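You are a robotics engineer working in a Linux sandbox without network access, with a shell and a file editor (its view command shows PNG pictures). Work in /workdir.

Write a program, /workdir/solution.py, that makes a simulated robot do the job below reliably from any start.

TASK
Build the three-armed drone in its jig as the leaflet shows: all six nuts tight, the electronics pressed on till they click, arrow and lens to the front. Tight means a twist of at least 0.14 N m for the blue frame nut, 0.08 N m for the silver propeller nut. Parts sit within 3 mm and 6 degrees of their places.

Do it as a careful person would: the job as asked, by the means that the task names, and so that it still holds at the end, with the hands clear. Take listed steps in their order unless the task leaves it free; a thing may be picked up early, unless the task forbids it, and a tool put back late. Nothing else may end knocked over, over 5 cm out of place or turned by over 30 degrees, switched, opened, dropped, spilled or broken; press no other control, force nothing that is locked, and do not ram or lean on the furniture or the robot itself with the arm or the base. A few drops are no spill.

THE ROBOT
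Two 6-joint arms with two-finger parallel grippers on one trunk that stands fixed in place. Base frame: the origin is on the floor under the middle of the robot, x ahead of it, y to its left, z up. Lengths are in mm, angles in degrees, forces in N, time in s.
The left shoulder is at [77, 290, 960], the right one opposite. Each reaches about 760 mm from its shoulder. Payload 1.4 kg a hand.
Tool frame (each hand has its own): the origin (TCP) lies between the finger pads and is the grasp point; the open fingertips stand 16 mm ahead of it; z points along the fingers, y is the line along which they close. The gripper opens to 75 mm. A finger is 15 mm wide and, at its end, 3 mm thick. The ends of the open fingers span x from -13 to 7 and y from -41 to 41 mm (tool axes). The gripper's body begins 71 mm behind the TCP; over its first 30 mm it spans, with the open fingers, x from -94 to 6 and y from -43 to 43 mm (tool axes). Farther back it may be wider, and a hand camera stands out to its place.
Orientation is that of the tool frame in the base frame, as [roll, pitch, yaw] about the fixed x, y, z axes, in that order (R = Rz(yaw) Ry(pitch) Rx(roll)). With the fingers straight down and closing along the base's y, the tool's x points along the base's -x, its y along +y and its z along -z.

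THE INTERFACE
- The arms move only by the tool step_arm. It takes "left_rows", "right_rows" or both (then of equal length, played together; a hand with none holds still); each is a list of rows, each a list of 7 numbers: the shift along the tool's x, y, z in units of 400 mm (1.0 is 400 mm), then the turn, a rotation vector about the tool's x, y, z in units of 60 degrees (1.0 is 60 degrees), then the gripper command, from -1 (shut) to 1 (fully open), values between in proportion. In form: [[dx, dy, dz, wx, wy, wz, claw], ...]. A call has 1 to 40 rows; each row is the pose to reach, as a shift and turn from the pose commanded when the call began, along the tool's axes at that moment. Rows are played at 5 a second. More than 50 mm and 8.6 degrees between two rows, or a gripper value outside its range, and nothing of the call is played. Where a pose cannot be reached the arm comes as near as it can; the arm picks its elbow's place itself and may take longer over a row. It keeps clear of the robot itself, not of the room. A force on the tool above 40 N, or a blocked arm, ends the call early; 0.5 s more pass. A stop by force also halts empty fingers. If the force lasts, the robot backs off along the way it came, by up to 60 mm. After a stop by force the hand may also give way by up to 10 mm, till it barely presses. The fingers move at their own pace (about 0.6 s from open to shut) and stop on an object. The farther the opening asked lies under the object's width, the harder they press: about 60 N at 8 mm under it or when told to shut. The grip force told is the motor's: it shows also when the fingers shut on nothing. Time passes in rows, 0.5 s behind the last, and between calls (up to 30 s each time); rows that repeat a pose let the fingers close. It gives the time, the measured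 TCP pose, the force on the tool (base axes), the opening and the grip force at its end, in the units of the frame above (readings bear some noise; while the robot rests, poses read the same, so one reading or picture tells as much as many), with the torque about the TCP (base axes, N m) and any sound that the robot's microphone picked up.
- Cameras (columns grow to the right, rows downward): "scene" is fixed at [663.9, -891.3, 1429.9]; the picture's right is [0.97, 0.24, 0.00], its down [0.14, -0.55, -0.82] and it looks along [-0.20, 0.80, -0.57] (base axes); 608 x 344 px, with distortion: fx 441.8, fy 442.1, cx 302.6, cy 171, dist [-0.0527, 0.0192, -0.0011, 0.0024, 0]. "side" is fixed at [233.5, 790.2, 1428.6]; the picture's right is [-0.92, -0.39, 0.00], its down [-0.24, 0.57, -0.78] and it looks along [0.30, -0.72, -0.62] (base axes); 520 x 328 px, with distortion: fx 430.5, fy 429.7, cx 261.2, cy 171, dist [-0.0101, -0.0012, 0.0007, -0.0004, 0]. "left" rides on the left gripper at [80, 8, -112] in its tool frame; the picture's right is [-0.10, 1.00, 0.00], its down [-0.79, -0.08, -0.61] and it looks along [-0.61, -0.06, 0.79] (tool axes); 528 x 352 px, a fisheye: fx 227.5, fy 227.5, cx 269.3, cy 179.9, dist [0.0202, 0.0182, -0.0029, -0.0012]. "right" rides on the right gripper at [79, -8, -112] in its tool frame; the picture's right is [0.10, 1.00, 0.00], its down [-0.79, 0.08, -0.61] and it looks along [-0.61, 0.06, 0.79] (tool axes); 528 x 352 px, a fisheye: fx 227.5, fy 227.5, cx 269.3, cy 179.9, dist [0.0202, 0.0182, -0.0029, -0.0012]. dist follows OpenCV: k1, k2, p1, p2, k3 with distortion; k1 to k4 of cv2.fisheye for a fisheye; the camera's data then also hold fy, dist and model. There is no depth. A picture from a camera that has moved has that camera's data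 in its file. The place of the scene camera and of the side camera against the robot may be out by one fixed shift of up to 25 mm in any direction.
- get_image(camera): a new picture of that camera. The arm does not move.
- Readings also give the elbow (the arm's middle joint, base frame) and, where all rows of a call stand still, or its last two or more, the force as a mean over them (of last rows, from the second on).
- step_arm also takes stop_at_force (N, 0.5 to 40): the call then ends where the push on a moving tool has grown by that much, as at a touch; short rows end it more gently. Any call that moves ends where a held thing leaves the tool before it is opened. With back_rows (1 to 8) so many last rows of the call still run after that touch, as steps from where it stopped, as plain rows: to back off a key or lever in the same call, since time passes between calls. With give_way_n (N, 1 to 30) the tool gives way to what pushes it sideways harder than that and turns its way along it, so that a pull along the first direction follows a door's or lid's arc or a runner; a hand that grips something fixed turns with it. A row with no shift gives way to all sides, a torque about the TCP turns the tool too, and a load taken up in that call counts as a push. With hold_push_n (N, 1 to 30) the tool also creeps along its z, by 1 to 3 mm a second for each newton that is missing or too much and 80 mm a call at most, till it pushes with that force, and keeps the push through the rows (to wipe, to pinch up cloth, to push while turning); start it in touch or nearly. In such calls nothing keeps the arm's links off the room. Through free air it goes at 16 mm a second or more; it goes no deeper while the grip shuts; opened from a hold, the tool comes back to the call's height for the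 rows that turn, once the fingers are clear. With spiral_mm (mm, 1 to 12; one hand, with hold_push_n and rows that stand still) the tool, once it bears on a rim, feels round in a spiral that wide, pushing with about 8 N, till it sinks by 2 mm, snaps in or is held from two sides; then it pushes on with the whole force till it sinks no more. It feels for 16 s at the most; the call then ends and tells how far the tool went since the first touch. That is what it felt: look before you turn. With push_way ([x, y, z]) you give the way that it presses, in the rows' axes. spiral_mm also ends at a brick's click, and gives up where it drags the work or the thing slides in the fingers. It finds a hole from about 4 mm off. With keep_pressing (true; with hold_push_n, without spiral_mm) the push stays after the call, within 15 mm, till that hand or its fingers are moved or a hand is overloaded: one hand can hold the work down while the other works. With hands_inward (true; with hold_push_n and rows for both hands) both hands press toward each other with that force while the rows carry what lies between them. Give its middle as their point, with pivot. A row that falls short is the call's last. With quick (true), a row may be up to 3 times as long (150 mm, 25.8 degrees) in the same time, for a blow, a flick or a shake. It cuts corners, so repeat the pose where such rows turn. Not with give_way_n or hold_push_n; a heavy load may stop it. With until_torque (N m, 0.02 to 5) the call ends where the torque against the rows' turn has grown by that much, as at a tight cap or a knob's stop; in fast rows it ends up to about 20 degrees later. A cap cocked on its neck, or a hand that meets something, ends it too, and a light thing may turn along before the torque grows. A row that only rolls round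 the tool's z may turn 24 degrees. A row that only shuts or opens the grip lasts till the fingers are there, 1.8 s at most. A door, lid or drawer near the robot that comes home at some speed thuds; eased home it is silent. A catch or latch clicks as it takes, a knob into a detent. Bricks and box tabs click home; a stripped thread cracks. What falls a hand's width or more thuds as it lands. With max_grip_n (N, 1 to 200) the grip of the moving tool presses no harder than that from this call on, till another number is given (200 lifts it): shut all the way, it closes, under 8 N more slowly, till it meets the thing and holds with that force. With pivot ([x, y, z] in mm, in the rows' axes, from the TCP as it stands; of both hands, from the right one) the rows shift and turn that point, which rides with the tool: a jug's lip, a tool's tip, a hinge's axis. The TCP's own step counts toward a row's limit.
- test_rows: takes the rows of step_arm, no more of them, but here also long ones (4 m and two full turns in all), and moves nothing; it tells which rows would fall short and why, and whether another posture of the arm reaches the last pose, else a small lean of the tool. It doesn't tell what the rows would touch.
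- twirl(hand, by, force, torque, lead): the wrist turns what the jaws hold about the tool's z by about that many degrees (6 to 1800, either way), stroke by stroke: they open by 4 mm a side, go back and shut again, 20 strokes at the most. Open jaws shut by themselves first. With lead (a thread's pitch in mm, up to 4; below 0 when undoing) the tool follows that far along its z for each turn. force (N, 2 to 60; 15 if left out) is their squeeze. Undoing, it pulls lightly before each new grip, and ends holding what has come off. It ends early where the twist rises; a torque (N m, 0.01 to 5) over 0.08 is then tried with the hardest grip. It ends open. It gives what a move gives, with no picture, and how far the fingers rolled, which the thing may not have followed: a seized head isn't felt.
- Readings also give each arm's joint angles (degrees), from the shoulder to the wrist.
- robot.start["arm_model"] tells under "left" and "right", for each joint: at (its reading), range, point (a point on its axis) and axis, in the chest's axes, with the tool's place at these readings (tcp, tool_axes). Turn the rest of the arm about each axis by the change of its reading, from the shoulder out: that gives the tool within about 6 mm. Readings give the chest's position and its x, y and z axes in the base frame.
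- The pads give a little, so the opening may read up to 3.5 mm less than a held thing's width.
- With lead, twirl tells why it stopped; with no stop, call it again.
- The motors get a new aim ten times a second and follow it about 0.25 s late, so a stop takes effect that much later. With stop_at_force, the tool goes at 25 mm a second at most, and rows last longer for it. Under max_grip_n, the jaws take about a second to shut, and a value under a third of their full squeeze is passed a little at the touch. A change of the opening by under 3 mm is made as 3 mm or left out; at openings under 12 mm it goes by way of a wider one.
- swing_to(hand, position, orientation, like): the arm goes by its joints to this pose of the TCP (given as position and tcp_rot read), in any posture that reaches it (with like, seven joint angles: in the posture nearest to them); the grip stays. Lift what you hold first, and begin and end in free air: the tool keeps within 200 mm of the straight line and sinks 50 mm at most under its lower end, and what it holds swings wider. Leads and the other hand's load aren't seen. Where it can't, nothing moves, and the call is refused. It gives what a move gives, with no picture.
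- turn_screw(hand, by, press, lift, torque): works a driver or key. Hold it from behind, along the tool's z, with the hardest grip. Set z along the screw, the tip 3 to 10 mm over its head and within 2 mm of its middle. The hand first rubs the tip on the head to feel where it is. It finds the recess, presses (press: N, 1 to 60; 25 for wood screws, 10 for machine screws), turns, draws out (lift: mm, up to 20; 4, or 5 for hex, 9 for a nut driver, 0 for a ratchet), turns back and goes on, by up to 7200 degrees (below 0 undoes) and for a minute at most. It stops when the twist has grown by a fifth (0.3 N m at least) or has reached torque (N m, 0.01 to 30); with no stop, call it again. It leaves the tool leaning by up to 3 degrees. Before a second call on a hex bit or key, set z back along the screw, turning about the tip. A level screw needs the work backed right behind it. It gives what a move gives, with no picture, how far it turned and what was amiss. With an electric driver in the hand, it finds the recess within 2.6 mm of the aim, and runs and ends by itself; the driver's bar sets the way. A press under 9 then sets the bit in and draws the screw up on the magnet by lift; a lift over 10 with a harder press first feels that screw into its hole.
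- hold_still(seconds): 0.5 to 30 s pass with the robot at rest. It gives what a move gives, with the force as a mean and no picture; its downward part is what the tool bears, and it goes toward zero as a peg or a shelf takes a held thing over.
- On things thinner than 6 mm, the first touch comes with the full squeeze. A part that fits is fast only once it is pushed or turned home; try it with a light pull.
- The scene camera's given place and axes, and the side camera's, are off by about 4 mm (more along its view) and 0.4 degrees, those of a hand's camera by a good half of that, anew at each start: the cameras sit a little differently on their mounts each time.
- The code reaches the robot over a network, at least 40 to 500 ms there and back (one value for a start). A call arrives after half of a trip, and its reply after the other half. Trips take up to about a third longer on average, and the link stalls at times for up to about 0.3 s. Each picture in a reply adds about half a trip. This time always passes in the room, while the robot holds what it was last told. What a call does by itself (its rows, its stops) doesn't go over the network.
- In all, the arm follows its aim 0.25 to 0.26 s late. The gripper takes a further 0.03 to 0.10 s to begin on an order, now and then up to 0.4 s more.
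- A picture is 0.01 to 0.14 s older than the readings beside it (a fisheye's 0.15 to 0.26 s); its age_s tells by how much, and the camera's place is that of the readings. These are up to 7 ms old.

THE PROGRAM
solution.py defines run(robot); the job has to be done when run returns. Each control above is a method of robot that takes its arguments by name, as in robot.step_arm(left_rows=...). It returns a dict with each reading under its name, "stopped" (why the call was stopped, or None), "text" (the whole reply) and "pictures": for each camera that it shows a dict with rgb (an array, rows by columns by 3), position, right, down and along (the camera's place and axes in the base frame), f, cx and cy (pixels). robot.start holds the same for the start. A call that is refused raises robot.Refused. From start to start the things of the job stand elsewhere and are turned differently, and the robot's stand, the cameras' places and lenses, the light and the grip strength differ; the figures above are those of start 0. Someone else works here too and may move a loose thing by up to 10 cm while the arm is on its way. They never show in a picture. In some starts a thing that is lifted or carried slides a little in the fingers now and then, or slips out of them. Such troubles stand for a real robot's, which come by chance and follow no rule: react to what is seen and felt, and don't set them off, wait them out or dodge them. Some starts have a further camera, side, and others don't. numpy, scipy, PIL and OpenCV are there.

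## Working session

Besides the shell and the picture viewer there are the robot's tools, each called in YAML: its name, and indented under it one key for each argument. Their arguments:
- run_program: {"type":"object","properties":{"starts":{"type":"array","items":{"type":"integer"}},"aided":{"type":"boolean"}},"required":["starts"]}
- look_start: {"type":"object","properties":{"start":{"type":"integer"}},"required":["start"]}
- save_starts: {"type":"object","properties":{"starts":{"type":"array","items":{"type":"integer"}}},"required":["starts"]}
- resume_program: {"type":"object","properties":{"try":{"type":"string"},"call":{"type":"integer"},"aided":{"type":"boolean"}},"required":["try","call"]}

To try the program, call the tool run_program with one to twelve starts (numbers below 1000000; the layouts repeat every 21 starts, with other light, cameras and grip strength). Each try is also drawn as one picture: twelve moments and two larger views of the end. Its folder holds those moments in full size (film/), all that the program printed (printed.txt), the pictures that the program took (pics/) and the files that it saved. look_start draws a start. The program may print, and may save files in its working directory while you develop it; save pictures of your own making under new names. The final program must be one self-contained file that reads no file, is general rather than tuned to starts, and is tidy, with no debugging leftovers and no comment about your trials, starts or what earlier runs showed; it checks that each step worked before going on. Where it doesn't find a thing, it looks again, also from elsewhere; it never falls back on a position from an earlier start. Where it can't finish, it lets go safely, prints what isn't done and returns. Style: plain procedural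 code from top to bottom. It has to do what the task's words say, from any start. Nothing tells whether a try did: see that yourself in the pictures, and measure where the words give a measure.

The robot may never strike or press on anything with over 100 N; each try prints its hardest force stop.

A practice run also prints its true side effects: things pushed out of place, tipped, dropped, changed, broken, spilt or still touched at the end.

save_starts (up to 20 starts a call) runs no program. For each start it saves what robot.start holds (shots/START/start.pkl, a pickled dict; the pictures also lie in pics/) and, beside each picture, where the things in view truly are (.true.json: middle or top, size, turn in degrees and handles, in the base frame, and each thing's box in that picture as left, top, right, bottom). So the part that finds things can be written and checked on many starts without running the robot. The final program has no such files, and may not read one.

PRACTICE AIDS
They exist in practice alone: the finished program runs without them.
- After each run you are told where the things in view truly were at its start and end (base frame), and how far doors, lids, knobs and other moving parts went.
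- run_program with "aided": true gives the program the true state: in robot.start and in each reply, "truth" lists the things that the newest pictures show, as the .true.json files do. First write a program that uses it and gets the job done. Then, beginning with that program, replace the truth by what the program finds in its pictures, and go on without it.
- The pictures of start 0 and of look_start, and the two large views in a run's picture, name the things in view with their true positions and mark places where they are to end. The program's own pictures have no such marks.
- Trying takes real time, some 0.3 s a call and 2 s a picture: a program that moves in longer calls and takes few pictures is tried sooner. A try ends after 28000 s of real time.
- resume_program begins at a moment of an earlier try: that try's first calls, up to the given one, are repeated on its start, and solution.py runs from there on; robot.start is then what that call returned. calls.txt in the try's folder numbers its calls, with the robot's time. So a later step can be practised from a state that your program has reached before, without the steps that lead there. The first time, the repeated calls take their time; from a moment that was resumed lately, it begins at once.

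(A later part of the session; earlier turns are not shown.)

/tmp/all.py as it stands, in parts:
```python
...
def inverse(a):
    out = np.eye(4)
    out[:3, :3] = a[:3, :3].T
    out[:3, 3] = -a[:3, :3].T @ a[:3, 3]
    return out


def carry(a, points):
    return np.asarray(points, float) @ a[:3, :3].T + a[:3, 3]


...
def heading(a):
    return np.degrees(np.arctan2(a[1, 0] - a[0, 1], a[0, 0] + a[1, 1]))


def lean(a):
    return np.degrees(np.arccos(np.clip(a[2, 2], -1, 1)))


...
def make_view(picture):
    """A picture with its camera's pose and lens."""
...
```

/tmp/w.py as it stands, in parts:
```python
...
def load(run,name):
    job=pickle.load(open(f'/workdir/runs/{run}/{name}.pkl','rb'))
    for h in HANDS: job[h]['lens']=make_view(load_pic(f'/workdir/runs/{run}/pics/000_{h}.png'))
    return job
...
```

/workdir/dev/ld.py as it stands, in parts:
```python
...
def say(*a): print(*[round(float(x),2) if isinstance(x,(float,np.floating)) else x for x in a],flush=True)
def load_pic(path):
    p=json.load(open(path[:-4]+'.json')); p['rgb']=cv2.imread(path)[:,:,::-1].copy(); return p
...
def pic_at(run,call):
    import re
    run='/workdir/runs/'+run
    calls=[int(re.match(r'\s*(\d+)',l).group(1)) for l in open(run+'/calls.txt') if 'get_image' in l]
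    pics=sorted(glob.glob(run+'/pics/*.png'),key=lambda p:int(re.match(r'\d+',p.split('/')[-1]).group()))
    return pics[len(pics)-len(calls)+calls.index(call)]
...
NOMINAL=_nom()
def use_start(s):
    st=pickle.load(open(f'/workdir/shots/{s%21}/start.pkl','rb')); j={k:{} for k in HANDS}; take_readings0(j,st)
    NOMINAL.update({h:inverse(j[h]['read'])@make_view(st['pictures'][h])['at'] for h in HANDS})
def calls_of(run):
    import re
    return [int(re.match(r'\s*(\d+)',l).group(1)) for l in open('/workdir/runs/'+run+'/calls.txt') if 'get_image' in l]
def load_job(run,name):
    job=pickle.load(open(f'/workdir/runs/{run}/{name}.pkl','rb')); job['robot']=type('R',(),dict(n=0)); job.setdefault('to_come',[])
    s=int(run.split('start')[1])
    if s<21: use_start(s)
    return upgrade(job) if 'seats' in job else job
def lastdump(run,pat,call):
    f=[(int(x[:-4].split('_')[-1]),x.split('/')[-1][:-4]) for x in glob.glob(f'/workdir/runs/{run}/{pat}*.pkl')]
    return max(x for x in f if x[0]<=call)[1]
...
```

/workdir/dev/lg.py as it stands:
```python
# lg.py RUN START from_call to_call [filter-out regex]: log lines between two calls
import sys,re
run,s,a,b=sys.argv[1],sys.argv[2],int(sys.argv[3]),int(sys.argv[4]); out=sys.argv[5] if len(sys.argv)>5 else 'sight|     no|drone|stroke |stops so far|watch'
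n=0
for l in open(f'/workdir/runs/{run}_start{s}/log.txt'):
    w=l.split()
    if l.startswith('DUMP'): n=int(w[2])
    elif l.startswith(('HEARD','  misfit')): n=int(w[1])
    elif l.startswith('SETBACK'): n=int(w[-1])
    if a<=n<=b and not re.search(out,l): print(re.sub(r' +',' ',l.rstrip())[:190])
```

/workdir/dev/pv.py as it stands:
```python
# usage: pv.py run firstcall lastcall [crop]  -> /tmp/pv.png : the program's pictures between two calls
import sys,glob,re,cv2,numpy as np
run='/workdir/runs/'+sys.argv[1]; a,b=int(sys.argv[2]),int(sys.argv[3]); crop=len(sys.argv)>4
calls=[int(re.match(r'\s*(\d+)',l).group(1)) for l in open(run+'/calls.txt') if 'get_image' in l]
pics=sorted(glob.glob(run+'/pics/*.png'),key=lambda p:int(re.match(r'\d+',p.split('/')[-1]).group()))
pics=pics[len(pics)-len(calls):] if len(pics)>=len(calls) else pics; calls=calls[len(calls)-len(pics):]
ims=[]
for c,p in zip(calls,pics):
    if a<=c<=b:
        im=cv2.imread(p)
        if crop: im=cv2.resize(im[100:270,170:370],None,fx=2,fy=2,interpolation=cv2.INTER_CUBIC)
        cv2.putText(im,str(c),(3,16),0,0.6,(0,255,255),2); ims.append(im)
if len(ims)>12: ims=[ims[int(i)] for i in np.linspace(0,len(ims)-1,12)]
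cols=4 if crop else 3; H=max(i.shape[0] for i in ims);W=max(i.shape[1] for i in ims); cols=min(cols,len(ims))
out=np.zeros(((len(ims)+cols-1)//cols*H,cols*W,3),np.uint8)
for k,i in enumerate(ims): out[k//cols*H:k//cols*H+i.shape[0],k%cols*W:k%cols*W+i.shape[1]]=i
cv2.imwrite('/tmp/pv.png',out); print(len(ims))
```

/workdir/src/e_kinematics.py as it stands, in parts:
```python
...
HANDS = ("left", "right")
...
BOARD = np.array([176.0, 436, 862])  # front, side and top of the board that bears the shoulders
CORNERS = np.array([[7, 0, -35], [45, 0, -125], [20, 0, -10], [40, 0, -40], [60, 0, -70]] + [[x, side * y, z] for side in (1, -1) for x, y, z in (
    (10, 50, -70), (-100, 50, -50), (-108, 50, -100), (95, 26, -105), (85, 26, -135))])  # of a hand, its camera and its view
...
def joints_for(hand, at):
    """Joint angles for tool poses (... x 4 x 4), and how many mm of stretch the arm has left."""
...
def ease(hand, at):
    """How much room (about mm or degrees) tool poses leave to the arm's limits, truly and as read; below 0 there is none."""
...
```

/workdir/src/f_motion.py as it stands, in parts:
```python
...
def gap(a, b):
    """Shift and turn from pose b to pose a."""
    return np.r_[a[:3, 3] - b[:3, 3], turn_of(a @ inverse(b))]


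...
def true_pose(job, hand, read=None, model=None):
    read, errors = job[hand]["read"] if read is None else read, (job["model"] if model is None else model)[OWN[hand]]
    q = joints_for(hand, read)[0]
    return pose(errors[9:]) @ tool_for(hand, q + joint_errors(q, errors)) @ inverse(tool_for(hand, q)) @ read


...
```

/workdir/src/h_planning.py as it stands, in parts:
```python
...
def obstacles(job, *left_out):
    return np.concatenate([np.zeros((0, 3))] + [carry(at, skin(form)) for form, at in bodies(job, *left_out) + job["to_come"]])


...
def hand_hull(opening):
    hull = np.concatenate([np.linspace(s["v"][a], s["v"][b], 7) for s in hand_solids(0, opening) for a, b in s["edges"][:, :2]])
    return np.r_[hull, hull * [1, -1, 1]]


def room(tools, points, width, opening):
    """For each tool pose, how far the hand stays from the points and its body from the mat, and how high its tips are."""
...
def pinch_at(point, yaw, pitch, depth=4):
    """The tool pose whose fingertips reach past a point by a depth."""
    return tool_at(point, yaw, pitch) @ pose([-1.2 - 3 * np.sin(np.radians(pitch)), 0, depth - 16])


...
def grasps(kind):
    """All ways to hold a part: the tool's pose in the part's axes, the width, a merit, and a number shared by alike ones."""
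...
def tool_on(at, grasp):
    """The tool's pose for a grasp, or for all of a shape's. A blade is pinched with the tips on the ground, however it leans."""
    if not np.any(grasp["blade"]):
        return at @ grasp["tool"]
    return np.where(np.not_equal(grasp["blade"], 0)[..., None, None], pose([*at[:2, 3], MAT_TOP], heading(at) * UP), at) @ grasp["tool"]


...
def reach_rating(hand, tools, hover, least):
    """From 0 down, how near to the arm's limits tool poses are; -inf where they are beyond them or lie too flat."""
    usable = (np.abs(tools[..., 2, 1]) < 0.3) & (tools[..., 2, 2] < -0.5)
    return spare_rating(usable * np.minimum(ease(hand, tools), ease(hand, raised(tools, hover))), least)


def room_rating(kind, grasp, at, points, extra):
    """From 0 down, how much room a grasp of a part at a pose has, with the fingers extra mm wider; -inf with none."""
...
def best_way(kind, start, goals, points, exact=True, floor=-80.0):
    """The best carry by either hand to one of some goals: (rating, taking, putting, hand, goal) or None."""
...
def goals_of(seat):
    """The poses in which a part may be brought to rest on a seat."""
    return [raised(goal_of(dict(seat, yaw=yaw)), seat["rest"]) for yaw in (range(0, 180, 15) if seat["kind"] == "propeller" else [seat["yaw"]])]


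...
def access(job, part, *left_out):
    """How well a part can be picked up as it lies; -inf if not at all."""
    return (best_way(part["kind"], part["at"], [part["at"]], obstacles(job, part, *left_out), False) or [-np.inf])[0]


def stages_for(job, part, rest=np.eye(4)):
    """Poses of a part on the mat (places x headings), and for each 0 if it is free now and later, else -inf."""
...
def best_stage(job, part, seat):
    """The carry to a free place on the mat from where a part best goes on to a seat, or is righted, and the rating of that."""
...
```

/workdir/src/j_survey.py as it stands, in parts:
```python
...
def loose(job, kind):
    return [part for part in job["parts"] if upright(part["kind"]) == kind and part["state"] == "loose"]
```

View /tmp/pv.png

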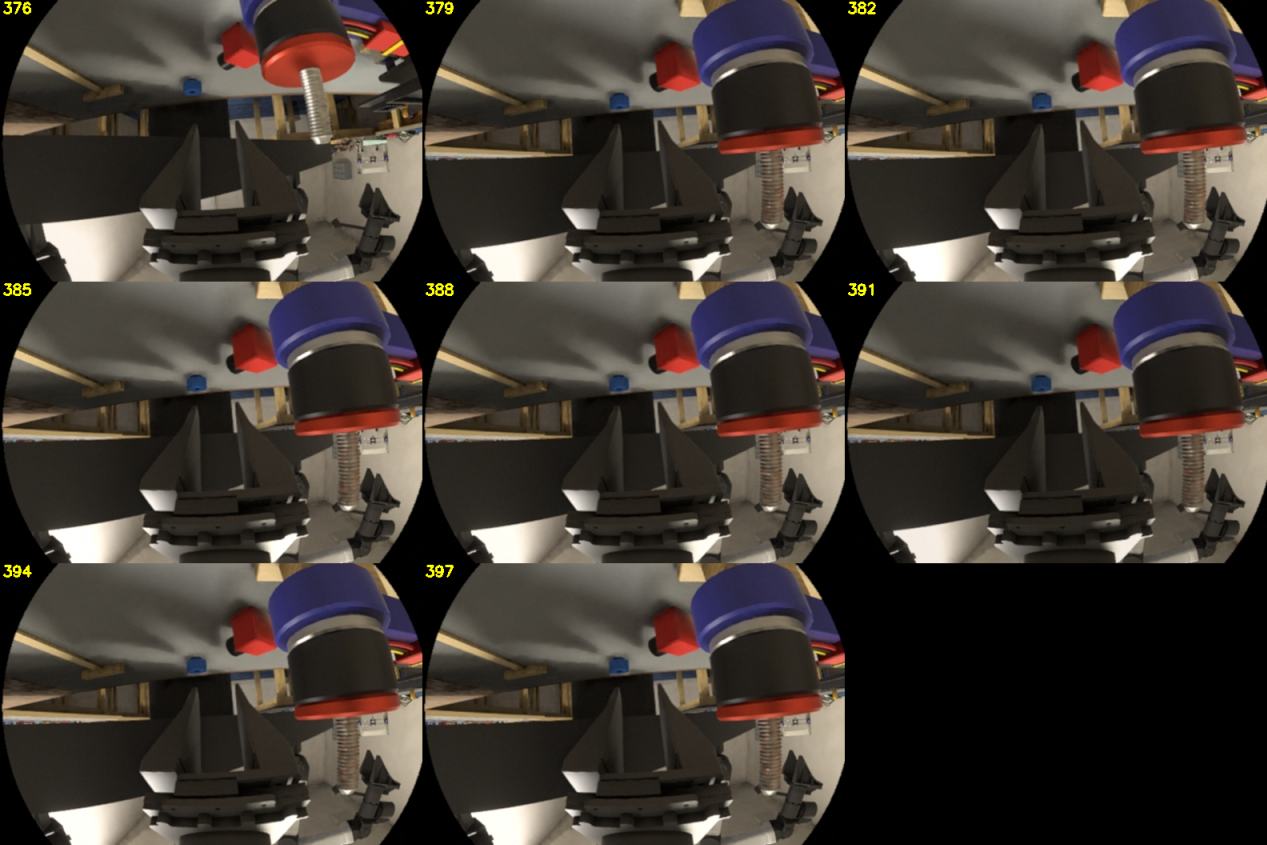

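```bash
cd /workdir; cat > /tmp/b50.py <<'E'
exec(open('/workdir/dev/ld.py').read())
run='051_start50'; job=load_job(run,lastdump(run,'seat6_',99999)); use_start(50)
hull=hand_hull(31)
for c in [c for c in calls_of(run) if 378<=c<=560][::3]:
    path=pic_at(run,c); h='left' if 'left' in path else 'right'
    read=make_view(load_pic(path))['at']@inverse(NOMINAL[h])
    if read[2,3]>800: continue
    for tag,at in (('read',read),('true',true_pose(job,h,read))):
        d=(np.abs(carry(at,hull))-BOARD).max(-1); P=carry(at,hull); k=np.where(P[:,2]>800,d,99).argmin(); dc=(np.abs(carry(at,CORNERS))-BOARD).max(-1)
        say(c,h,tag,at[:3,3],'corners',dc.min(),CORNERS[dc.argmin()],'hull',d[k],hull[k],P[k], joints_for(h,at)[0].round())
E
python /tmp/b50.py;  python dev/lg.py 051 50 374 600 | grep -E "PLAN|meet" | cut -c1-150 | uniq -w 5
```

```text
379 left read [200.27 108.   784.63] corners 27.03 [-100  -50  -50] hull -15.7 [-45.  -57.5 -46. ] [160.3  153.49 846.12] [-32.  19. 139.  34.  45. 111.]
379 left true [204.41 116.04 787.65] corners 33.87 [-100  -50  -50] hull -8.17 [-45.  -57.5 -46. ] [167.83 160.47 851.96] [-29.  22. 136.  41.  44. 115.]
388 left read [200.58 107.79 784.38] corners 26.69 [-100  -50  -50] hull -15.45 [-45.  -57.5 -46. ] [160.55 153.33 845.78] [-32.  19. 139.  34.  45. 111.]
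388 left true [204.71 115.85 787.38] corners 33.52 [-100  -50  -50] hull -7.94 [-45.  -57.5 -46. ] [168.06 160.32 851.61] [-29.  22. 136.  41.  44. 115.]
397 left read [200.5  108.1  783.91] corners 26.2 [-100  -50  -50] hull -15.57 [-45.  -57.5 -46. ] [160.43 153.62 845.3 ] [-32.  19. 139.  34.  45. 111.]
397 left true [204.61 116.14 786.92] corners 33.04 [-100  -50  -50] hull -8.07 [-45.  -57.5 -46. ] [167.93 160.61 851.14] [-29.  22. 136.  40.  44. 115.]
409 left read [200.42 109.24 786.66] corners 26.06 [ 10 -50 -70] hull -14.65 [-45.  -57.5 -46. ] [158.43 153.97 847.35] [-30.  18. 142.  31.  43. 109.]
409 left true [204.44 116.91 789.49] corners 31.44 [ 10 -50 -70] hull -8.93 [-45.  -57.5 -46. ] [165.85 160.68 853.07] [-27.  21. 138.  38.  42. 113.]
418 left read [202.3  108.33 784.25] corners 26.47 [-100  -50  -50] hull -16.21 [-45.  -57.5 -46. ] [159.79 153.18 844.48] [-30.  18. 142.  30.  43. 109.]
418 left true [206.24 116.06 786.98] corners 32.86 [ 10 -50 -70] hull -8.88 [-45.  -57.5 -46. ] [167.12 159.96 850.15] [-27.  21. 138.  37.  42. 113.]
427 left read [202.4  108.05 783.07] corners 25.02 [-100  -50  -50] hull -16.36 [-45.  -57.5 -46. ] [159.64 153.01 843.06] [-30.  18. 142.  29.  43. 109.]
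427 left true [206.3  115.83 785.75] corners 31.59 [-100  -50  -50] hull -9.06 [-45.  -57.5 -46. ] [166.94 159.83 848.69] [-27.  21. 138.  36.  42. 112.]
440 right read [196.56 121.14 794.26] corners 20.76 [ 10  50 -70] hull -8.22 [-45.   57.5 -46. ] [155.55  74.   853.78] [ 59.  36. 112.   5. 138. -61.]
440 right true [202.56 105.92 784.85] corners 27.53 [ 10  50 -70] hull -13.15 [-45.   57.5 -46. ] [162.85  63.55 848.69] [ 58.  38. 110.  13. 137. -64.]
449 right read [196.22 120.2  793.  ] corners 20.42 [ 10  50 -70] hull -9.31 [-45.   57.5 -46. ] [155.27  73.2  852.69] [ 59.  36. 112.   5. 138. -61.]
449 right true [202.22 104.96 783.64] corners 27.19 [ 10  50 -70] hull -13.43 [-45.   57.5 -46. ] [162.57  62.75 847.62] [ 58.  38. 110.  13. 137. -64.]
458 right read [196.22 120.19 792.9 ] corners 20.42 [ 10  50 -70] hull -9.41 [-45.   57.5 -46. ] [155.27  73.2  852.59] [ 59.  36. 112.   5. 138. -61.]
458 right true [202.21 104.96 783.54] corners 27.19 [ 10  50 -70] hull -13.43 [-45.   57.5 -46. ] [162.57  62.75 847.52] [ 58.  38. 110.  13. 137. -64.]
470 right read [197.02 120.72 795.04] corners 24.04 [ 10  50 -70] hull -7.13 [-45.   57.5 -46. ] [157.77  72.48 854.87] [ 59.  37. 110.   9. 139. -64.]
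470 right true [202.9  105.48 786.16] corners 30.77 [ 10  50 -70] hull -11.01 [-45.   57.5 -46. ] [164.99  61.97 850.33] [ 58.  39. 107.  17. 138. -67.]
479 right read [196.07 120.49 792.97] corners 22.95 [ 10  50 -70] hull -9.69 [-45.   57.5 -46. ] [156.59  71.84 852.31] [ 59.  37. 111.   8. 139. -64.]
479 right true [201.99 105.25 783.94] corners 29.69 [ 10  50 -70] hull -12.17 [-45.   57.5 -46. ] [163.83  61.32 847.66] [ 58.  38. 108.  16. 138. -67.]
488 right read [195.98 120.2  792.74] corners 22.86 [ 10  50 -70] hull -9.88 [-45.   57.5 -46. ] [156.51  71.6  852.12] [ 59.  37. 111.   8. 139. -64.]
488 right true [201.9  104.96 783.72] corners 29.6 [ 10  50 -70] hull -12.25 [-45.   57.5 -46. ] [163.75  61.07 847.49] [ 58.  38. 108.  16. 138. -67.]
500 left read [198.87 109.83 784.73] corners 27.9 [-100  -50  -50] hull -15.54 [-45.  -57.5 -46. ] [160.46 157.01 845.93] [-31.  20. 139.  36.  44. 114.]
500 left true [203.27 117.36 788.22] corners 35.05 [-100  -50  -50] hull -7.88 [-45.  -57.5 -46. ] [168.12 163.56 852.08] [-28.  23. 135.  42.  43. 118.]
509 left read [199.8  109.04 783.09] corners 25.88 [-100  -50  -50] hull -14.97 [-45.  -57.5 -46. ] [161.03 156.37 843.96] [-31.  21. 139.  35.  44. 114.]
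509 left true [204.15 116.64 786.51] corners 33.0 [-100  -50  -50] hull -7.36 [-45.  -57.5 -46. ] [168.64 162.98 850.06] [-28.  23. 135.  42.  43. 117.]
518 left read [200.81 108.52 782.01] corners 24.54 [-100  -50  -50] hull -14.39 [-45.  -57.5 -46. ] [161.61 155.73 842.69] [-31.  21. 139.  34.  44. 113.]
518 left true [205.1  116.18 785.35] corners 31.62 [-100  -50  -50] hull -6.83 [-45.  -57.5 -46. ] [169.17 162.39 848.75] [-28.  23. 136.  41.  43. 117.]
530 right read [196.45 121.76 794.46] corners 24.42 [ 10  50 -70] hull -7.38 [-45.   57.5 -46. ] [157.71  73.51 854.62] [ 59.  37. 109.  11. 138. -65.]
530 right true [202.33 106.41 785.8 ] corners 31.18 [ 10  50 -70] hull -11.07 [-45.   57.5 -46. ] [164.93  62.91 850.26] [ 58.  39. 106.  19. 138. -68.]
539 right read [195.75 121.36 793.71] corners 23.71 [ 10  50 -70] hull -8.19 [-45.   57.5 -46. ] [156.99  73.06 853.81] [ 59.  37. 109.  11. 138. -65.]
539 right true [201.65 106.01 785.03] corners 30.48 [ 10  50 -70] hull -11.78 [-45.   57.5 -46. ] [164.22  62.45 849.43] [ 58.  39. 107.  18. 138. -68.]
548 right read [196.14 122.16 793.66] corners 23.98 [ 10  50 -70] hull -8.46 [-45.   57.5 -46. ] [157.24  73.7  853.54] [ 59.  37. 109.  10. 138. -65.]
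548 right true [202.04 106.83 784.9 ] corners 30.74 [ 10  50 -70] hull -11.53 [-45.   57.5 -46. ] [164.47  63.09 849.11] [ 58.  39. 107.  18. 138. -68.]
PLAN frame nut left -8.77 False (0, 225, 48, 5.5) [377.69 164.85]
HEARD 377 832.5 ["left hand out of reach, approached as far as the arm can: row 4 (row 4: the arm would meet the robot's body; short by 4.0 mm and 0.0
PLAN frame nut left -11.34 False (0, 225, 50, 5.5) [377.69 164.85]
```

```bash
cd /workdir; cat > /tmp/b50b.py <<'E'
exec(open('/workdir/dev/ld.py').read())
run='051_start50'; job=load_job(run,lastdump(run,'seat0_',99999))
part=min([p for p in job['parts'] if p['kind']=='frame nut'],key=lambda p:p['at'][0,3]); pts=obstacles(job,part); hull=hand_hull(31)
for h in HANDS:
    out=[]
    for g in grasps('frame nut'):
        if g['name'][3]!=4: continue
        t=tool_on(part['at'],g); e=ease(h,t)
        if e>3 and reach_rating(h,t,0,3)>-99:
            P=carry(t,hull); d=np.where(P[:,2]>835,(np.abs(P)-BOARD).max(-1),99).min()
            out.append((d,g['name'],e,room_rating('frame nut',g,part['at'],pts,12)))
    for o in sorted(out,key=lambda o:-o[0])[:8]: say(h,*o)
import os
for s in range(20):
    f=glob.glob(f'/workdir/shots/{s}/pics/*scene*.true.json')
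    if f:
        T=json.load(open(f[0])); T=T if isinstance(T,list) else T.get('things',T)
        say(s,[(t['name'][:12],t['centre'][:2]) for t in T if 'centre' in t and t['centre'][0]<250 and t['centre'][2]<800])
E
python /tmp/b50b.py 2>&1 | cut -c1-250; ls shots/8 shots/8/pics
```

```text
left 36.51 (0, 0, -50, 4) 8.31 -inf
left 31.51 (0, 0, -40, 4) 3.28 -inf
left 31.43 (0, 345, -40, 4) 3.35 -inf
left 31.35 (0, 15, -40, 4) 3.33 -inf
left 29.76 (0, 15, -50, 4) 8.21 -inf
left 29.71 (0, 30, -40, 4) 3.5 -inf
left 29.28 (0, 345, -50, 4) 8.18 -inf
left 27.73 (0, 330, -50, 4) 7.84 -inf
right 31.51 (0, 0, -40, 4) 3.28 -inf
right 31.43 (0, 345, -40, 4) 3.35 -inf
right 29.28 (0, 345, -50, 4) 8.18 -inf
right 27.73 (0, 330, -50, 4) 7.84 -inf
right 26.88 (0, 330, -40, 4) 3.53 -inf
right 24.61 (0, 315, -50, 4) 7.3 -inf
right -11.77 (0, 165, 52, 4) 4.48 -inf
right -14.93 (0, 165, 50, 4) 6.09 -inf
0 []
1 []
2 []
3 []
4 []
5 []
6 []
7 []
8 [('blue frame n', [181.0, 111.0])]
9 []
10 []
11 []
12 []
13 []
14 []
15 []
16 []
17 []
18 [('upper frame ', [122.0, 518.0]), ('blue frame n', [246.0, 357.0])]
19 []
shots/8:
pics
start.pkl

shots/8/pics:
000_left.json
000_left.png
000_left.true.json
000_right.json
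000_right.png
000_right.true.json
000_scene.json
000_scene.png
000_scene.true.json
000_side.json
000_side.png
000_side.true.json
```

```bash
cd /workdir; sed -i 's/for o in sorted(out,key=lambda o:-o\[0\])\[:8\]/for o in sorted([o for o in out if o[3]>-99],key=lambda o:-o[0])[:8]/; /^import os/,$d; s/!=4/!=5.5/' /tmp/b50b.py; python /tmp/b50b.py; python - <<'E'
import cv2
i=cv2.imread('/workdir/shots/8/pics/000_scene.png'); j=cv2.imread('/workdir/shots/8/pics/000_side.png')
import numpy as np
a=cv2.resize(i[20:260,60:380],None,fx=2.5,fy=2.5,interpolation=cv2.INTER_CUBIC); b=cv2.resize(j[40:280,200:520],None,fx=2.5,fy=2.5,interpolation=cv2.INTER_CUBIC)
cv2.imwrite('/tmp/pv.png',np.hstack([a,b]))
E
```

```text
left -25.43 (0, 225, 50, 5.5) 4.54 0.0
left -25.51 (0, 225, 48, 5.5) 4.48 0.0
left -25.7 (0, 225, 46, 5.5) 3.52 0.0
right -25.28 (0, 135, 50, 5.5) 5.37 -1.6
right -25.37 (0, 135, 48, 5.5) 4.54 0.0
right -25.56 (0, 135, 46, 5.5) 3.58 0.0
```

View /tmp/pv.png

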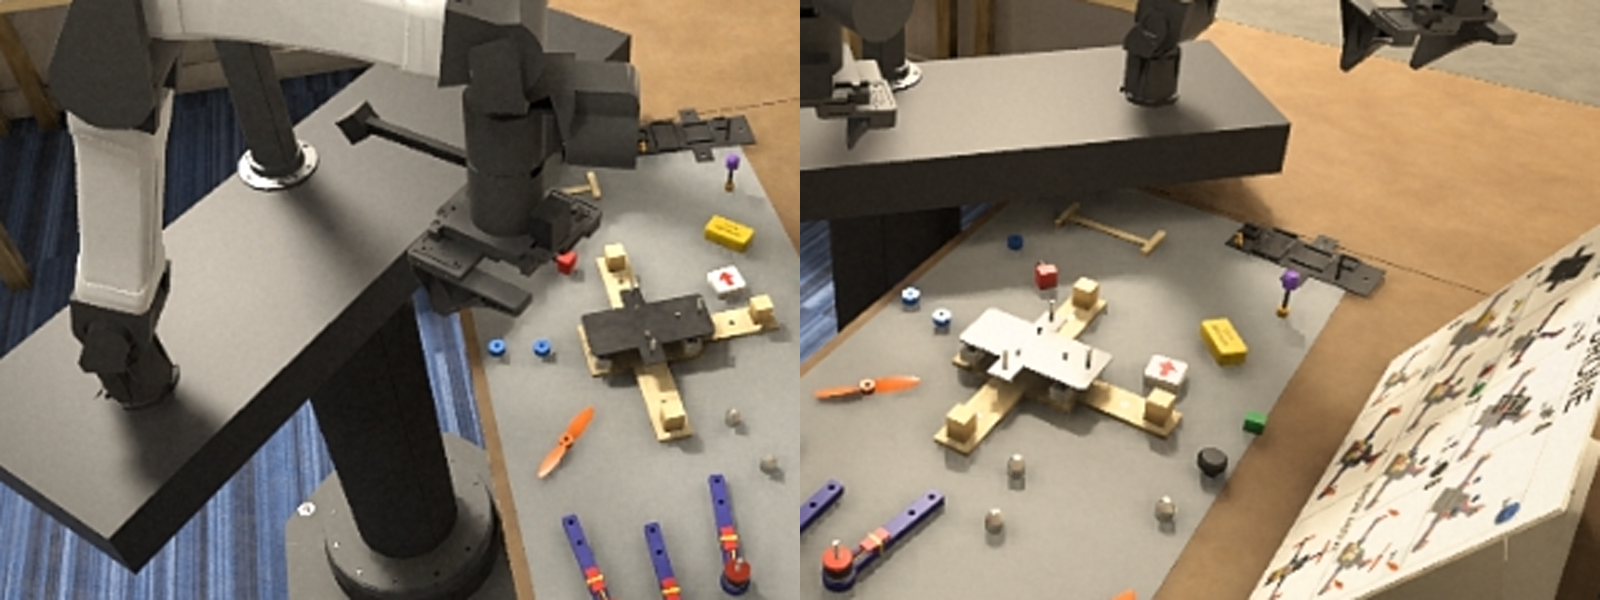

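```bash
cd /workdir; cat > /tmp/bm.py <<'E'
exec(open('/workdir/dev/ld.py').read())
from scipy.optimize import least_squares
S=make_view(load_pic('/workdir/shots/8/pics/000_scene.png')) if 0 else None
def cam(n):
    p=json.load(open(f'/workdir/shots/8/pics/000_{n}.json')); R=np.array([p['right'],p['down'],p['along']]); return p,R
def proj(n,X):
    p,R=cam(n); K=np.array([[p['f'],0,p['cx']],[0,p.get('fy',p['f']),p['cy']],[0,0,1]])
    return cv2.projectPoints((R@(np.array(X,float)-p['position']))[None],np.zeros(3),np.zeros(3),K,np.array(p['dist'],float))[0].ravel()
a=lambda x,y:np.array([x,y])/2.5+[60,20]-0.3; b=lambda x,y:np.array([x-800,y])/2.5+[200,40]-0.3
def res(v):
    f,s,t,u=v
    return np.r_[proj('scene',[f,-s,t])-a(121,521),proj('scene',[f,-s,u])-a(135,571),proj('side',[f,s,t])-b(1290,125),proj('side',[f,s,u])-b(1283,172),proj('scene',[f,s,t])-a(631,35)]
r=least_squares(res,[176,436,862,800]); print(r.x,r.fun)
print(proj('scene',[181,111,754]), proj('side',[181,111,754]), b(1015,238))
E
python /tmp/bm.py
```

```text
[170.37 422.2  871.01 807.61] [-2.07  4.31  3.59 -1.01 -0.33 -2.63 -1.75 -1.64 -0.85  0.53]
[261.3 120.2] [287.43 135.83] [285.7 134.9]
```

```bash
cd /workdir; cat > /tmp/b50b.py <<'E'
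exec(open('/workdir/dev/ld.py').read())
run='051_start50'; job=load_job(run,lastdump(run,'seat0_',99999)); say(job['jig'][:3,3],heading(job['jig']))
part=min([p for p in job['parts'] if p['kind']=='frame nut'],key=lambda p:p['at'][0,3]); hull=hand_hull(31)
near=[p for p in job['parts'] if p['state']=='loose' and p is not part and np.linalg.norm(gap(p['at'],part['at'])[:3])<230]
say([(p['kind'],p['at'][:2,3]) for p in near])
for h,yaws in (('right',(150,165,180,195)),('left',(225,210,195))):
    for yaw in yaws:
      for pitch in (50,52,54,56):
       for depth in (2.5,5.5):
        t=part['at']@pinch_at((0,0,7),yaw-heading(part['at']),pitch,depth); P=carry(t,hull); d=np.where(P[:,2]>800,(np.abs(P)-BOARD).max(-1),99); k=d.argmin()
        if depth==2.5: say(h,yaw,pitch,depth,'hull',d.min(),hull[k],P[k],'ease',ease(h,t),joints_for(h,t)[0].round(),'room',room(t[None],obstacles(job,part),17,29)[0],room(t[None],obstacles(job,part,*near),17,29)[0])
E
python /tmp/b50b.py
```

```text
[388.72  70.1  743.  ] 44.82
[('camera', array([256.56, 125.57])), ('frame nut', array([302.52,   2.63])), ('frame nut', array([258.67, -22.76]))]
right 150 50 2.5 hull -21.32 [-63.33  57.5  -46.  ] [154.68  59.84 838.64] ease 7.3 [ 59.  49.  93.  39. 140. -91.] room [-9.62] [-9.62]
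right 150 52 2.5 hull -18.65 [-63.33  57.5  -46.  ] [157.35  58.3  838.54] ease 7.9 [ 58.  50.  92.  40. 142. -93.] room [-6.45] [-6.45]
right 150 54 2.5 hull -16.25 [-72.5  57.5 -46. ] [155.37  59.47 845.75] ease 8.35 [ 58.  51.  92.  41. 144. -94.] room [-5.66] [-5.66]
right 150 56 2.5 hull -16.38 [-72.5  57.5 -46. ] [158.25  57.8  845.62] ease 8.65 [ 57.  52.  91.  42. 146. -95.] room [-5.64] [-5.64]
right 165 50 2.5 hull -12.86 [-72.5  57.5 -46. ] [163.14  56.27 845.64] ease 4.74 [  60.   59.   74.   65.  138. -113.] room [-8.77] [-8.77]
right 165 52 2.5 hull -9.65 [-72.5  57.5 -46. ] [166.35  55.41 845.74] ease 2.89 [  59.   61.   72.   67.  139. -115.] room [-6.41] [-6.41]
right 165 54 2.5 hull -8.84 [-81.67  57.5  -46.  ] [164.39  55.95 853.16] ease 0.93 [  58.   62.   70.   69.  141. -117.] room [-5.33] [-5.33]
right 165 56 2.5 hull -8.14 [-81.67  57.5  -46.  ] [167.86  55.02 853.2 ] ease -1.15 [  58.   64.   68.   72.  142. -119.] room [-5.34] [-5.34]
right 180 50 2.5 hull -3.97 [-81.67 -57.5  -46.  ] [172.03 168.47 852.44] ease -12.93 [  61.   71.   52.   88.  132. -131.] room [-7.22] [-7.22]
right 180 52 2.5 hull -2.02 [-90.83 -57.5  -46.  ] [169.99 168.49 859.98] ease -14.8 [  60.   73.   48.   91.  133. -133.] room [-6.31] [-6.31]
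right 180 54 2.5 hull -1.65 [-90.83 -57.5  -46.  ] [173.83 168.49 860.35] ease -16.75 [  60.   76.   44.   95.  134. -135.] room [-1.14] [-1.14]
right 180 56 2.5 hull 1.69 [-90.83 -57.5  -46.  ] [177.69 168.49 860.58] ease -18.76 [  59.   79.   40.   99.  136. -137.] room [-4.5] [-4.5]
right 195 50 2.5 hull -12.86 [-72.5 -57.5 -46. ] [163.14 165.66 845.45] ease -26.92 [  63.   90.   14.  115.  125. -145.] room [-1.85] [-1.85]
right 195 52 2.5 hull -9.65 [-72.5 -57.5 -46. ] [166.35 166.52 845.55] ease -28.55 [  62.   91.   14.  117.  126. -146.] room [-1.16] [-1.16]
right 195 54 2.5 hull -9.04 [-81.67 -57.5  -46.  ] [164.39 166.   852.96] ease -30.22 [  62.   91.   14.  118.  126. -148.] room [-0.98] [-0.98]
right 195 56 2.5 hull -8.14 [-81.67 -57.5  -46.  ] [167.86 166.93 853.  ] ease -31.91 [  62.   92.   14.  120.  127. -149.] room [-4.56] [-4.56]
left 225 50 2.5 hull -29.49 [-54.17 -57.5  -46.  ] [146.51 157.62 831.46] ease 5.01 [-30.  26. 141.  30.  42. 113.] room [7.79] [7.79]
left 225 52 2.5 hull -27.49 [-54.17 -57.5  -46.  ] [148.51 159.62 831.16] ease 2.28 [-29.  28. 140.  32.  41. 116.] room [5.31] [5.31]
left 225 54 2.5 hull -25.5 [-54.17 -57.5  -46.  ] [150.5  161.61 830.75] ease -0.55 [-27.  30. 139.  34.  39. 119.] room [2.45] [2.45]
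left 225 56 2.5 hull -24.14 [-63.33 -57.5  -46.  ] [148.88 159.99 837.86] ease -3.48 [-26.  32. 137.  37.  38. 121.] room [-0.46] [-0.46]
left 210 50 2.5 hull -21.32 [-63.33 -57.5  -46.  ] [154.68 162.06 838.45] ease -11.41 [-32.  32. 131.  46.  47. 129.] room [3.11] [3.11]
left 210 52 2.5 hull -18.65 [-63.33 -57.5  -46.  ] [157.35 163.6  838.35] ease -13.86 [-31.  34. 129.  48.  46. 132.] room [3.4] [3.4]
left 210 54 2.5 hull -16.43 [-72.5 -57.5 -46. ] [155.37 162.45 845.57] ease -16.34 [-30.  36. 128.  50.  45. 134.] room [1.51] [1.51]
left 210 56 2.5 hull -16.57 [-72.5 -57.5 -46. ] [158.25 164.12 845.43] ease -18.86 [-29.  38. 127.  53.  44. 137.] room [-3.02] [-3.02]
left 195 50 2.5 hull -12.86 [-72.5 -57.5 -46. ] [163.14 165.66 845.45] ease -24.08 [-36.  38. 122.  57.  54. 142.] room [-1.85] [-1.85]
left 195 52 2.5 hull -9.65 [-72.5 -57.5 -46. ] [166.35 166.52 845.55] ease -26.08 [-35.  39. 121.  60.  53. 144.] room [-1.16] [-1.16]
left 195 54 2.5 hull -9.04 [-81.67 -57.5  -46.  ] [164.39 166.   852.96] ease -28.08 [-34.  41. 119.  62.  52. 146.] room [-0.98] [-0.98]
left 195 56 2.5 hull -8.14 [-81.67 -57.5  -46.  ] [167.86 166.93 853.  ] ease -30.07 [-33.  43. 117.  64.  52. 148.] room [-4.56] [-4.56]
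```

```bash
cd /workdir; python dev/lg.py 051 80 0 400 | grep -E "^(HARD|PLAN|COMB|SETBACK|DUMP)" | cut -c1-120 | tail -32; cat > /tmp/p80.py <<'E'
exec(open('/workdir/dev/ld.py').read())
run='051_start80'
for d in ('seat0_','seat3_'):
    job=load_job(run,lastdump(run,d,99999)); say(job['jig'][:3,3],heading(job['jig']))
    part=loose(job,'plate')[0]; seat=job['seats'][4]; say(part['at'][:3,3],heading(part['at']),lean(part['at']),'access',access(job,part))
    say([(p['kind'],p['at'][:2,3].round()) for p in job['parts'] if p['state']=='loose'])
    w=best_way('plate',part['at'],goals_of(seat),obstacles(job,part)); say('direct',w and w[0])
    f,o=best_stage(job,part,seat); say('stage',f and f[0],o)
    st,free=stages_for(job,part); say('free',(free==0).sum())
E
python /tmp/p80.py;  python dev/lg.py 051 33 334 492 'sight|held |drone \[|depth|watch|     no|so far|stroke|back' | cut -c1-170 | head -40
```

```text
HARD propeller -43.59 -43.59 [715.91 -29.93]
COMB propeller right [-27.7 -16.04 1.46] 47.0
HARD propeller -43.72 -43.72 [716.16 -29.18]
COMB propeller right [-27.7 -16.04 1.91] 47.0
HARD propeller -43.07 -43.07 [716.27 -29.33]
COMB propeller right [-27.7 -16.02 1.61] 47.0
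HARD propeller -42.68 -42.68 [716.1 -29.47]
COMB propeller right [-27.7 -16.02 1.78] 47.0
HARD propeller -41.97 -41.97 [715.78 -29.88]
COMB propeller right [-27.71 -16.03 1.44] 45.0
HARD propeller -34.08 -34.08 [715.79 -30.05]
PLAN propeller right -26.29 False (0, 0, 54, 2.5) [ 440.93 -249.44]
DUMP seat0 243 t 646.6
PLAN arm right 4.4 False (1, 180, 0, 7.5) [440.54 -11.84]
PLAN arm left 2.54 True (1, 180, 0, 7.5) [524.98 119.32]
DUMP held0 268 t 710.2
DUMP seat1 283 t 741.9
PLAN arm right -0.48 True (1, 180, 34, 5.5) [524.47 31.27]
DUMP held1 293 t 766.9
DUMP seat2 314 t 806.4
PLAN arm right 3.4 False (0, 180, 0, 5.5) [436.67 -63.02]
PLAN arm left 0.8 True (1, 0, 40, 7.5) [589.49 74.6 ]
SETBACK something near the arm has been moved 335
PLAN arm left 0.44 True (1, 0, 43, 7.5) [589.21 74.63]
DUMP held2 350 t 901.5
DUMP seat3 374 t 948.9
SETBACK no way to reach the plate 374
SETBACK no way to reach the plate 378
SETBACK no way to reach the plate 378
SETBACK no way to reach the plate 378
SETBACK no way to reach the plate 378
SETBACK no way to reach the plate 378
[524.79  75.53 743.  ] -0.46
[493.79 385.36 746.99] -137.07 4.55 access 3.4
[('arm', array([ 440., -117.])), ('arm', array([ 377., -158.])), ('plate', array([494., 385.])), ('propeller', array([ 733., -127.])), ('propeller', array([ 616., -252.])), ('battery', array([648., 290.])), ('camera', array([380.,  73.])), ('frame nut', array([386., 241.])), ('frame nut', array([476., 184.])), ('frame nut', array([458., 227.])), ('receiver', array([373., -19.])), ('antenna', array([562., 261.])), ('GPS', array([725., 417.])), ('propeller nut', array([449., 155.])), ('propeller nut', array([405.,  31.])), ('propeller nut', array([409., 113.])), ('controller', array([386., 152.])), ('arm', array([ 506., -226.])), ('propeller',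 array([ 451., -258.]))]
direct None
stage None None
free 0
[524.79  75.53 743.  ] -0.46
[493.79 385.36 746.99] -137.07 4.55 access 3.4
[('plate', array([494., 385.])), ('propeller', array([ 733., -127.])), ('propeller', array([ 616., -252.])), ('battery', array([648., 290.])), ('camera', array([380.,  73.])), ('frame nut', array([386., 241.])), ('frame nut', array([476., 184.])), ('frame nut', array([458., 227.])), ('receiver', array([373., -19.])), ('antenna', array([562., 261.])), ('GPS', array([725., 417.])), ('propeller nut', array([449., 155.])), ('propeller nut', array([405.,  31.])), ('propeller nut', array([409., 113.])), ('controller', array([386., 152.])), ('propeller', array([ 431., -186.]))]
direct None
stage None None
free 14
DUMP seat6 334 t 784.9
PLAN frame nut left -6.72 True (0, 0, 52, 2.5) [537.8 24.83]
take frame nut left (0, 0, 52, 2.5) 0.64 [-0.81 -0.28 0.83 -0. -0.14 -0.51] [376.18 48.65 743.05]
 TRUTH blue frame nut [-96.29 24.63 5. ] [18.0, 18.0, 12.0] -63.94 {'tilt': 0, 'foot_top_z': [742.0, 754.0]}
 miss [ -3.57 2.96 -16.08] 0.64 None 3.43
SETBACK the fingers stop on something beside the frame nut 341
 found frame nut 0.93 1.0 [377.64 48.65 742.01] 1.26 0.38
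PLAN frame nut right -9.73 False (0, 0, 52, 2.5) [353.23 19.38]
take frame nut right (0, 0, 52, 2.5) 0.73 [ 3.17 0.5 -0.31 0.26 0.29 0.69] [380.81 49.15 741.69]
 TRUTH blue frame nut [-96.29 24.63 5. ] [18.0, 18.0, 12.0] -63.94 {'tilt': 0, 'foot_top_z': [742.0, 754.0]}
 miss [ 0.33 -2.11 -16.95] 0.63 None 3.38
SETBACK the fingers stop on something beside the frame nut 352
 found frame nut 0.91 1.0 [377.75 48.01 741.93] -0.01 0.52
PLAN frame nut right -12.36 False (0, 0, 52, 2.5) [413.17 -40.69]
take frame nut right (0, 0, 52, 2.5) 0.64 [-1.41 0.78 1.39 -0. -0.48 0.83] [376.34 48.79 743.32]
 TRUTH blue frame nut [-96.29 24.63 5. ] [18.0, 18.0, 12.0] -63.94 {'tilt': 0, 'foot_top_z': [742.0, 754.0]}
 miss [ -4.62 -0.7 -17.34] 0.57 None 3.46
SETBACK the fingers stop on something beside the frame nut 364
 found frame nut 0.94 1.0 [377.56 48.31 742.05] 0.45 0.38
PLAN frame nut right -14.92 False (0, 165, -20, 4) [353.23 19.38]
take frame nut right (0, 165, -20, 4) 0.03 [0. 0. 0. 0. 0. 0.] [377.56 48.31 742.05]
 TRUTH silver propeller nut [-80.34 73.65 8. ] [16.0, 16.0, 19.0] -165.94 {'tilt': 0, 'foot_top_z': [742.0, 761.0]}
SETBACK the frame nut is not where it was 372
 found frame nut 0.92 0.73 [326.56 21.98 742.09] -92.27 0.14
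PLAN frame nut left 1.24 True (0, 0, 28, 5.5) [539.01 24.45]
take frame nut left (0, 0, 28, 5.5) 0.71 [-0.38 0. -0.18 0.2 0.05 -0.46] [326.17 21.98 741.91]
 TRUTH blue frame nut [-147.27 -1.42 5. ] [18.0, 18.0, 12.0] -62.94 {'tilt': 0, 'foot_top_z': [742.0, 754.0]}
 miss [-1.47 -1.47 -0.17] 0.67 None 0.97
 miss [-1.21 3.09 1.1 ] 0.54 -0.54 1.11
 miss [1.32 0.25 1.11] 0.58 -0.43 1.1
 width 15.8 [-0.24 1.31 -1.12 0.24 -0.04 0.18]
DUMP held6 388 t 945.7
 misfit 391 [ -1.28 -1.28 -12.9 0.16 0.28 0. ] F [ 1.5 -0.7 0.4] lag [0.49 0.26 3.66] at [65.79 0.94 60.86]
 misfit 393 [ -0.37 -0.03 -11.82 0.28 0.38 -0. ] F [-0.2 -0.4 0.2] lag [1.31 0.74 4.53] at [64.86 -0.29 59.73]
 misfit 395 [-5.68 -2.79 -6.39 0.29 0.63 -0. ] F [-0.6 0. 0.5] lag [3.3 0.23 9.12] at [70.15 2.53 54.4 ]
 TIP -0.09
 TRUTH blue frame nut [70.73 2.8 60. ] [18.0, 18.0, 12.0] -19.94 {'tilt': 2, 'foot_top_z': [797.0, 810.0]}
 misfit 397 [-4.38 1.81 -6.33 0.66 0.91 -0. ] F [ 1.2 -0.1 1.4] lag [ 5.15 -1.05 13.03] at [68.89 -2.16 54.3 ]
 WIGGLE
 misfit 400 [ 0.04 -0.33 -0.05 0.57 0.96 -0. ] F [0.9 0. 1.5] lag [ 0.78 -0.49 5.19] at [64.3 0.23 48. ]
```

```bash
cd /workdir; for s in 22 23 25 26 30 33 34 35 81; do echo -n "$s: "; awk '/DUMP seat16/{f=1} f' runs/051_start$s/log.txt | grep "TRUTH orange" | sed 's/.*propeller //; s/\[101.*//' | tr -s ' ' | uniq | tail -n 8 | tr '\n' ' '; echo; grep "drone \[" runs/051_start$s/log.txt | tail -1; done; python dev/pv.py 051_start33 336 341;  python - <<'E'
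import cv2
i=cv2.imread('/tmp/pv.png'); cv2.imwrite('/tmp/pv.png',cv2.resize(i,None,fx=0.8,fy=0.8,interpolation=cv2.INTER_AREA))
E
```

```text
22: [ -0.43 125.29 61. ]  [ 2.37 -126.7 61. ]  [144.48 -1.69 61. ]  
    drone [ 0.05 -0.42  0.05  0.36  0.21  0.04]
23: [ -0.04 125.04 61. ]  [ 0.15 -125.96 61. ]  [144.55 -0.27 61. ]  
    drone [ 0.14  0.05  0.04  0.41 -0.25 -0.23]
25: [ 2.61 127.07 61. ]  [ 1.82 -124.93 61. ]  [147.23 -1.24 61. ]  
    drone [-0.02 -0.17 -0.01 -0.06  0.17 -0.38]
26: [ 0.56 125.58 61. ]  [ 1.87 -126.41 61. ]  [144.72 -2.24 61. ]  
    drone [ 0.02 -0.57  0.04 -0.08 -0.37 -0.18]
30: [ 0.36 125.99 61. ]  [ 0.67 -126.02 61. ]  [145.04 -3.26 61. ]  [145.04 -4.26 61. ]  [144.04 -3.27 61. ]  [145.04 -4.26 61. ]  
    drone [-0.22 -0.09 -0.02 -0.02  0.   -0.6 ]
33: [ 4.6 126.73 61. ]  [ 2.86 -125.27 61. ]  [145.73 -2.12 61. ]  
    drone [-0.04 -0.5   0.1  -0.44 -0.2  -0.23]
34: [ -0.38 126.77 61. ]  [ 0.71 -125.23 61. ]  [146.17 -1.6 61. ]  
    drone [-0.   -0.16 -0.02 -0.01  0.04 -0.33]
35: [ -0.43 125.92 61. ]  [ 0.71 -125.08 61. ]  [144.15 -1.43 61. ]  
    drone [ 0.35 -0.27  0.04 -0.48 -0.21 -0.38]
81: [ 3.62 124.28 61. ]  [ -0.42 -127.42 61. ]  [143.71 -4.46 61. ]  
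    drone [-0.09 -0.03  0.04  0.   -0.16 -0.56]
3
```

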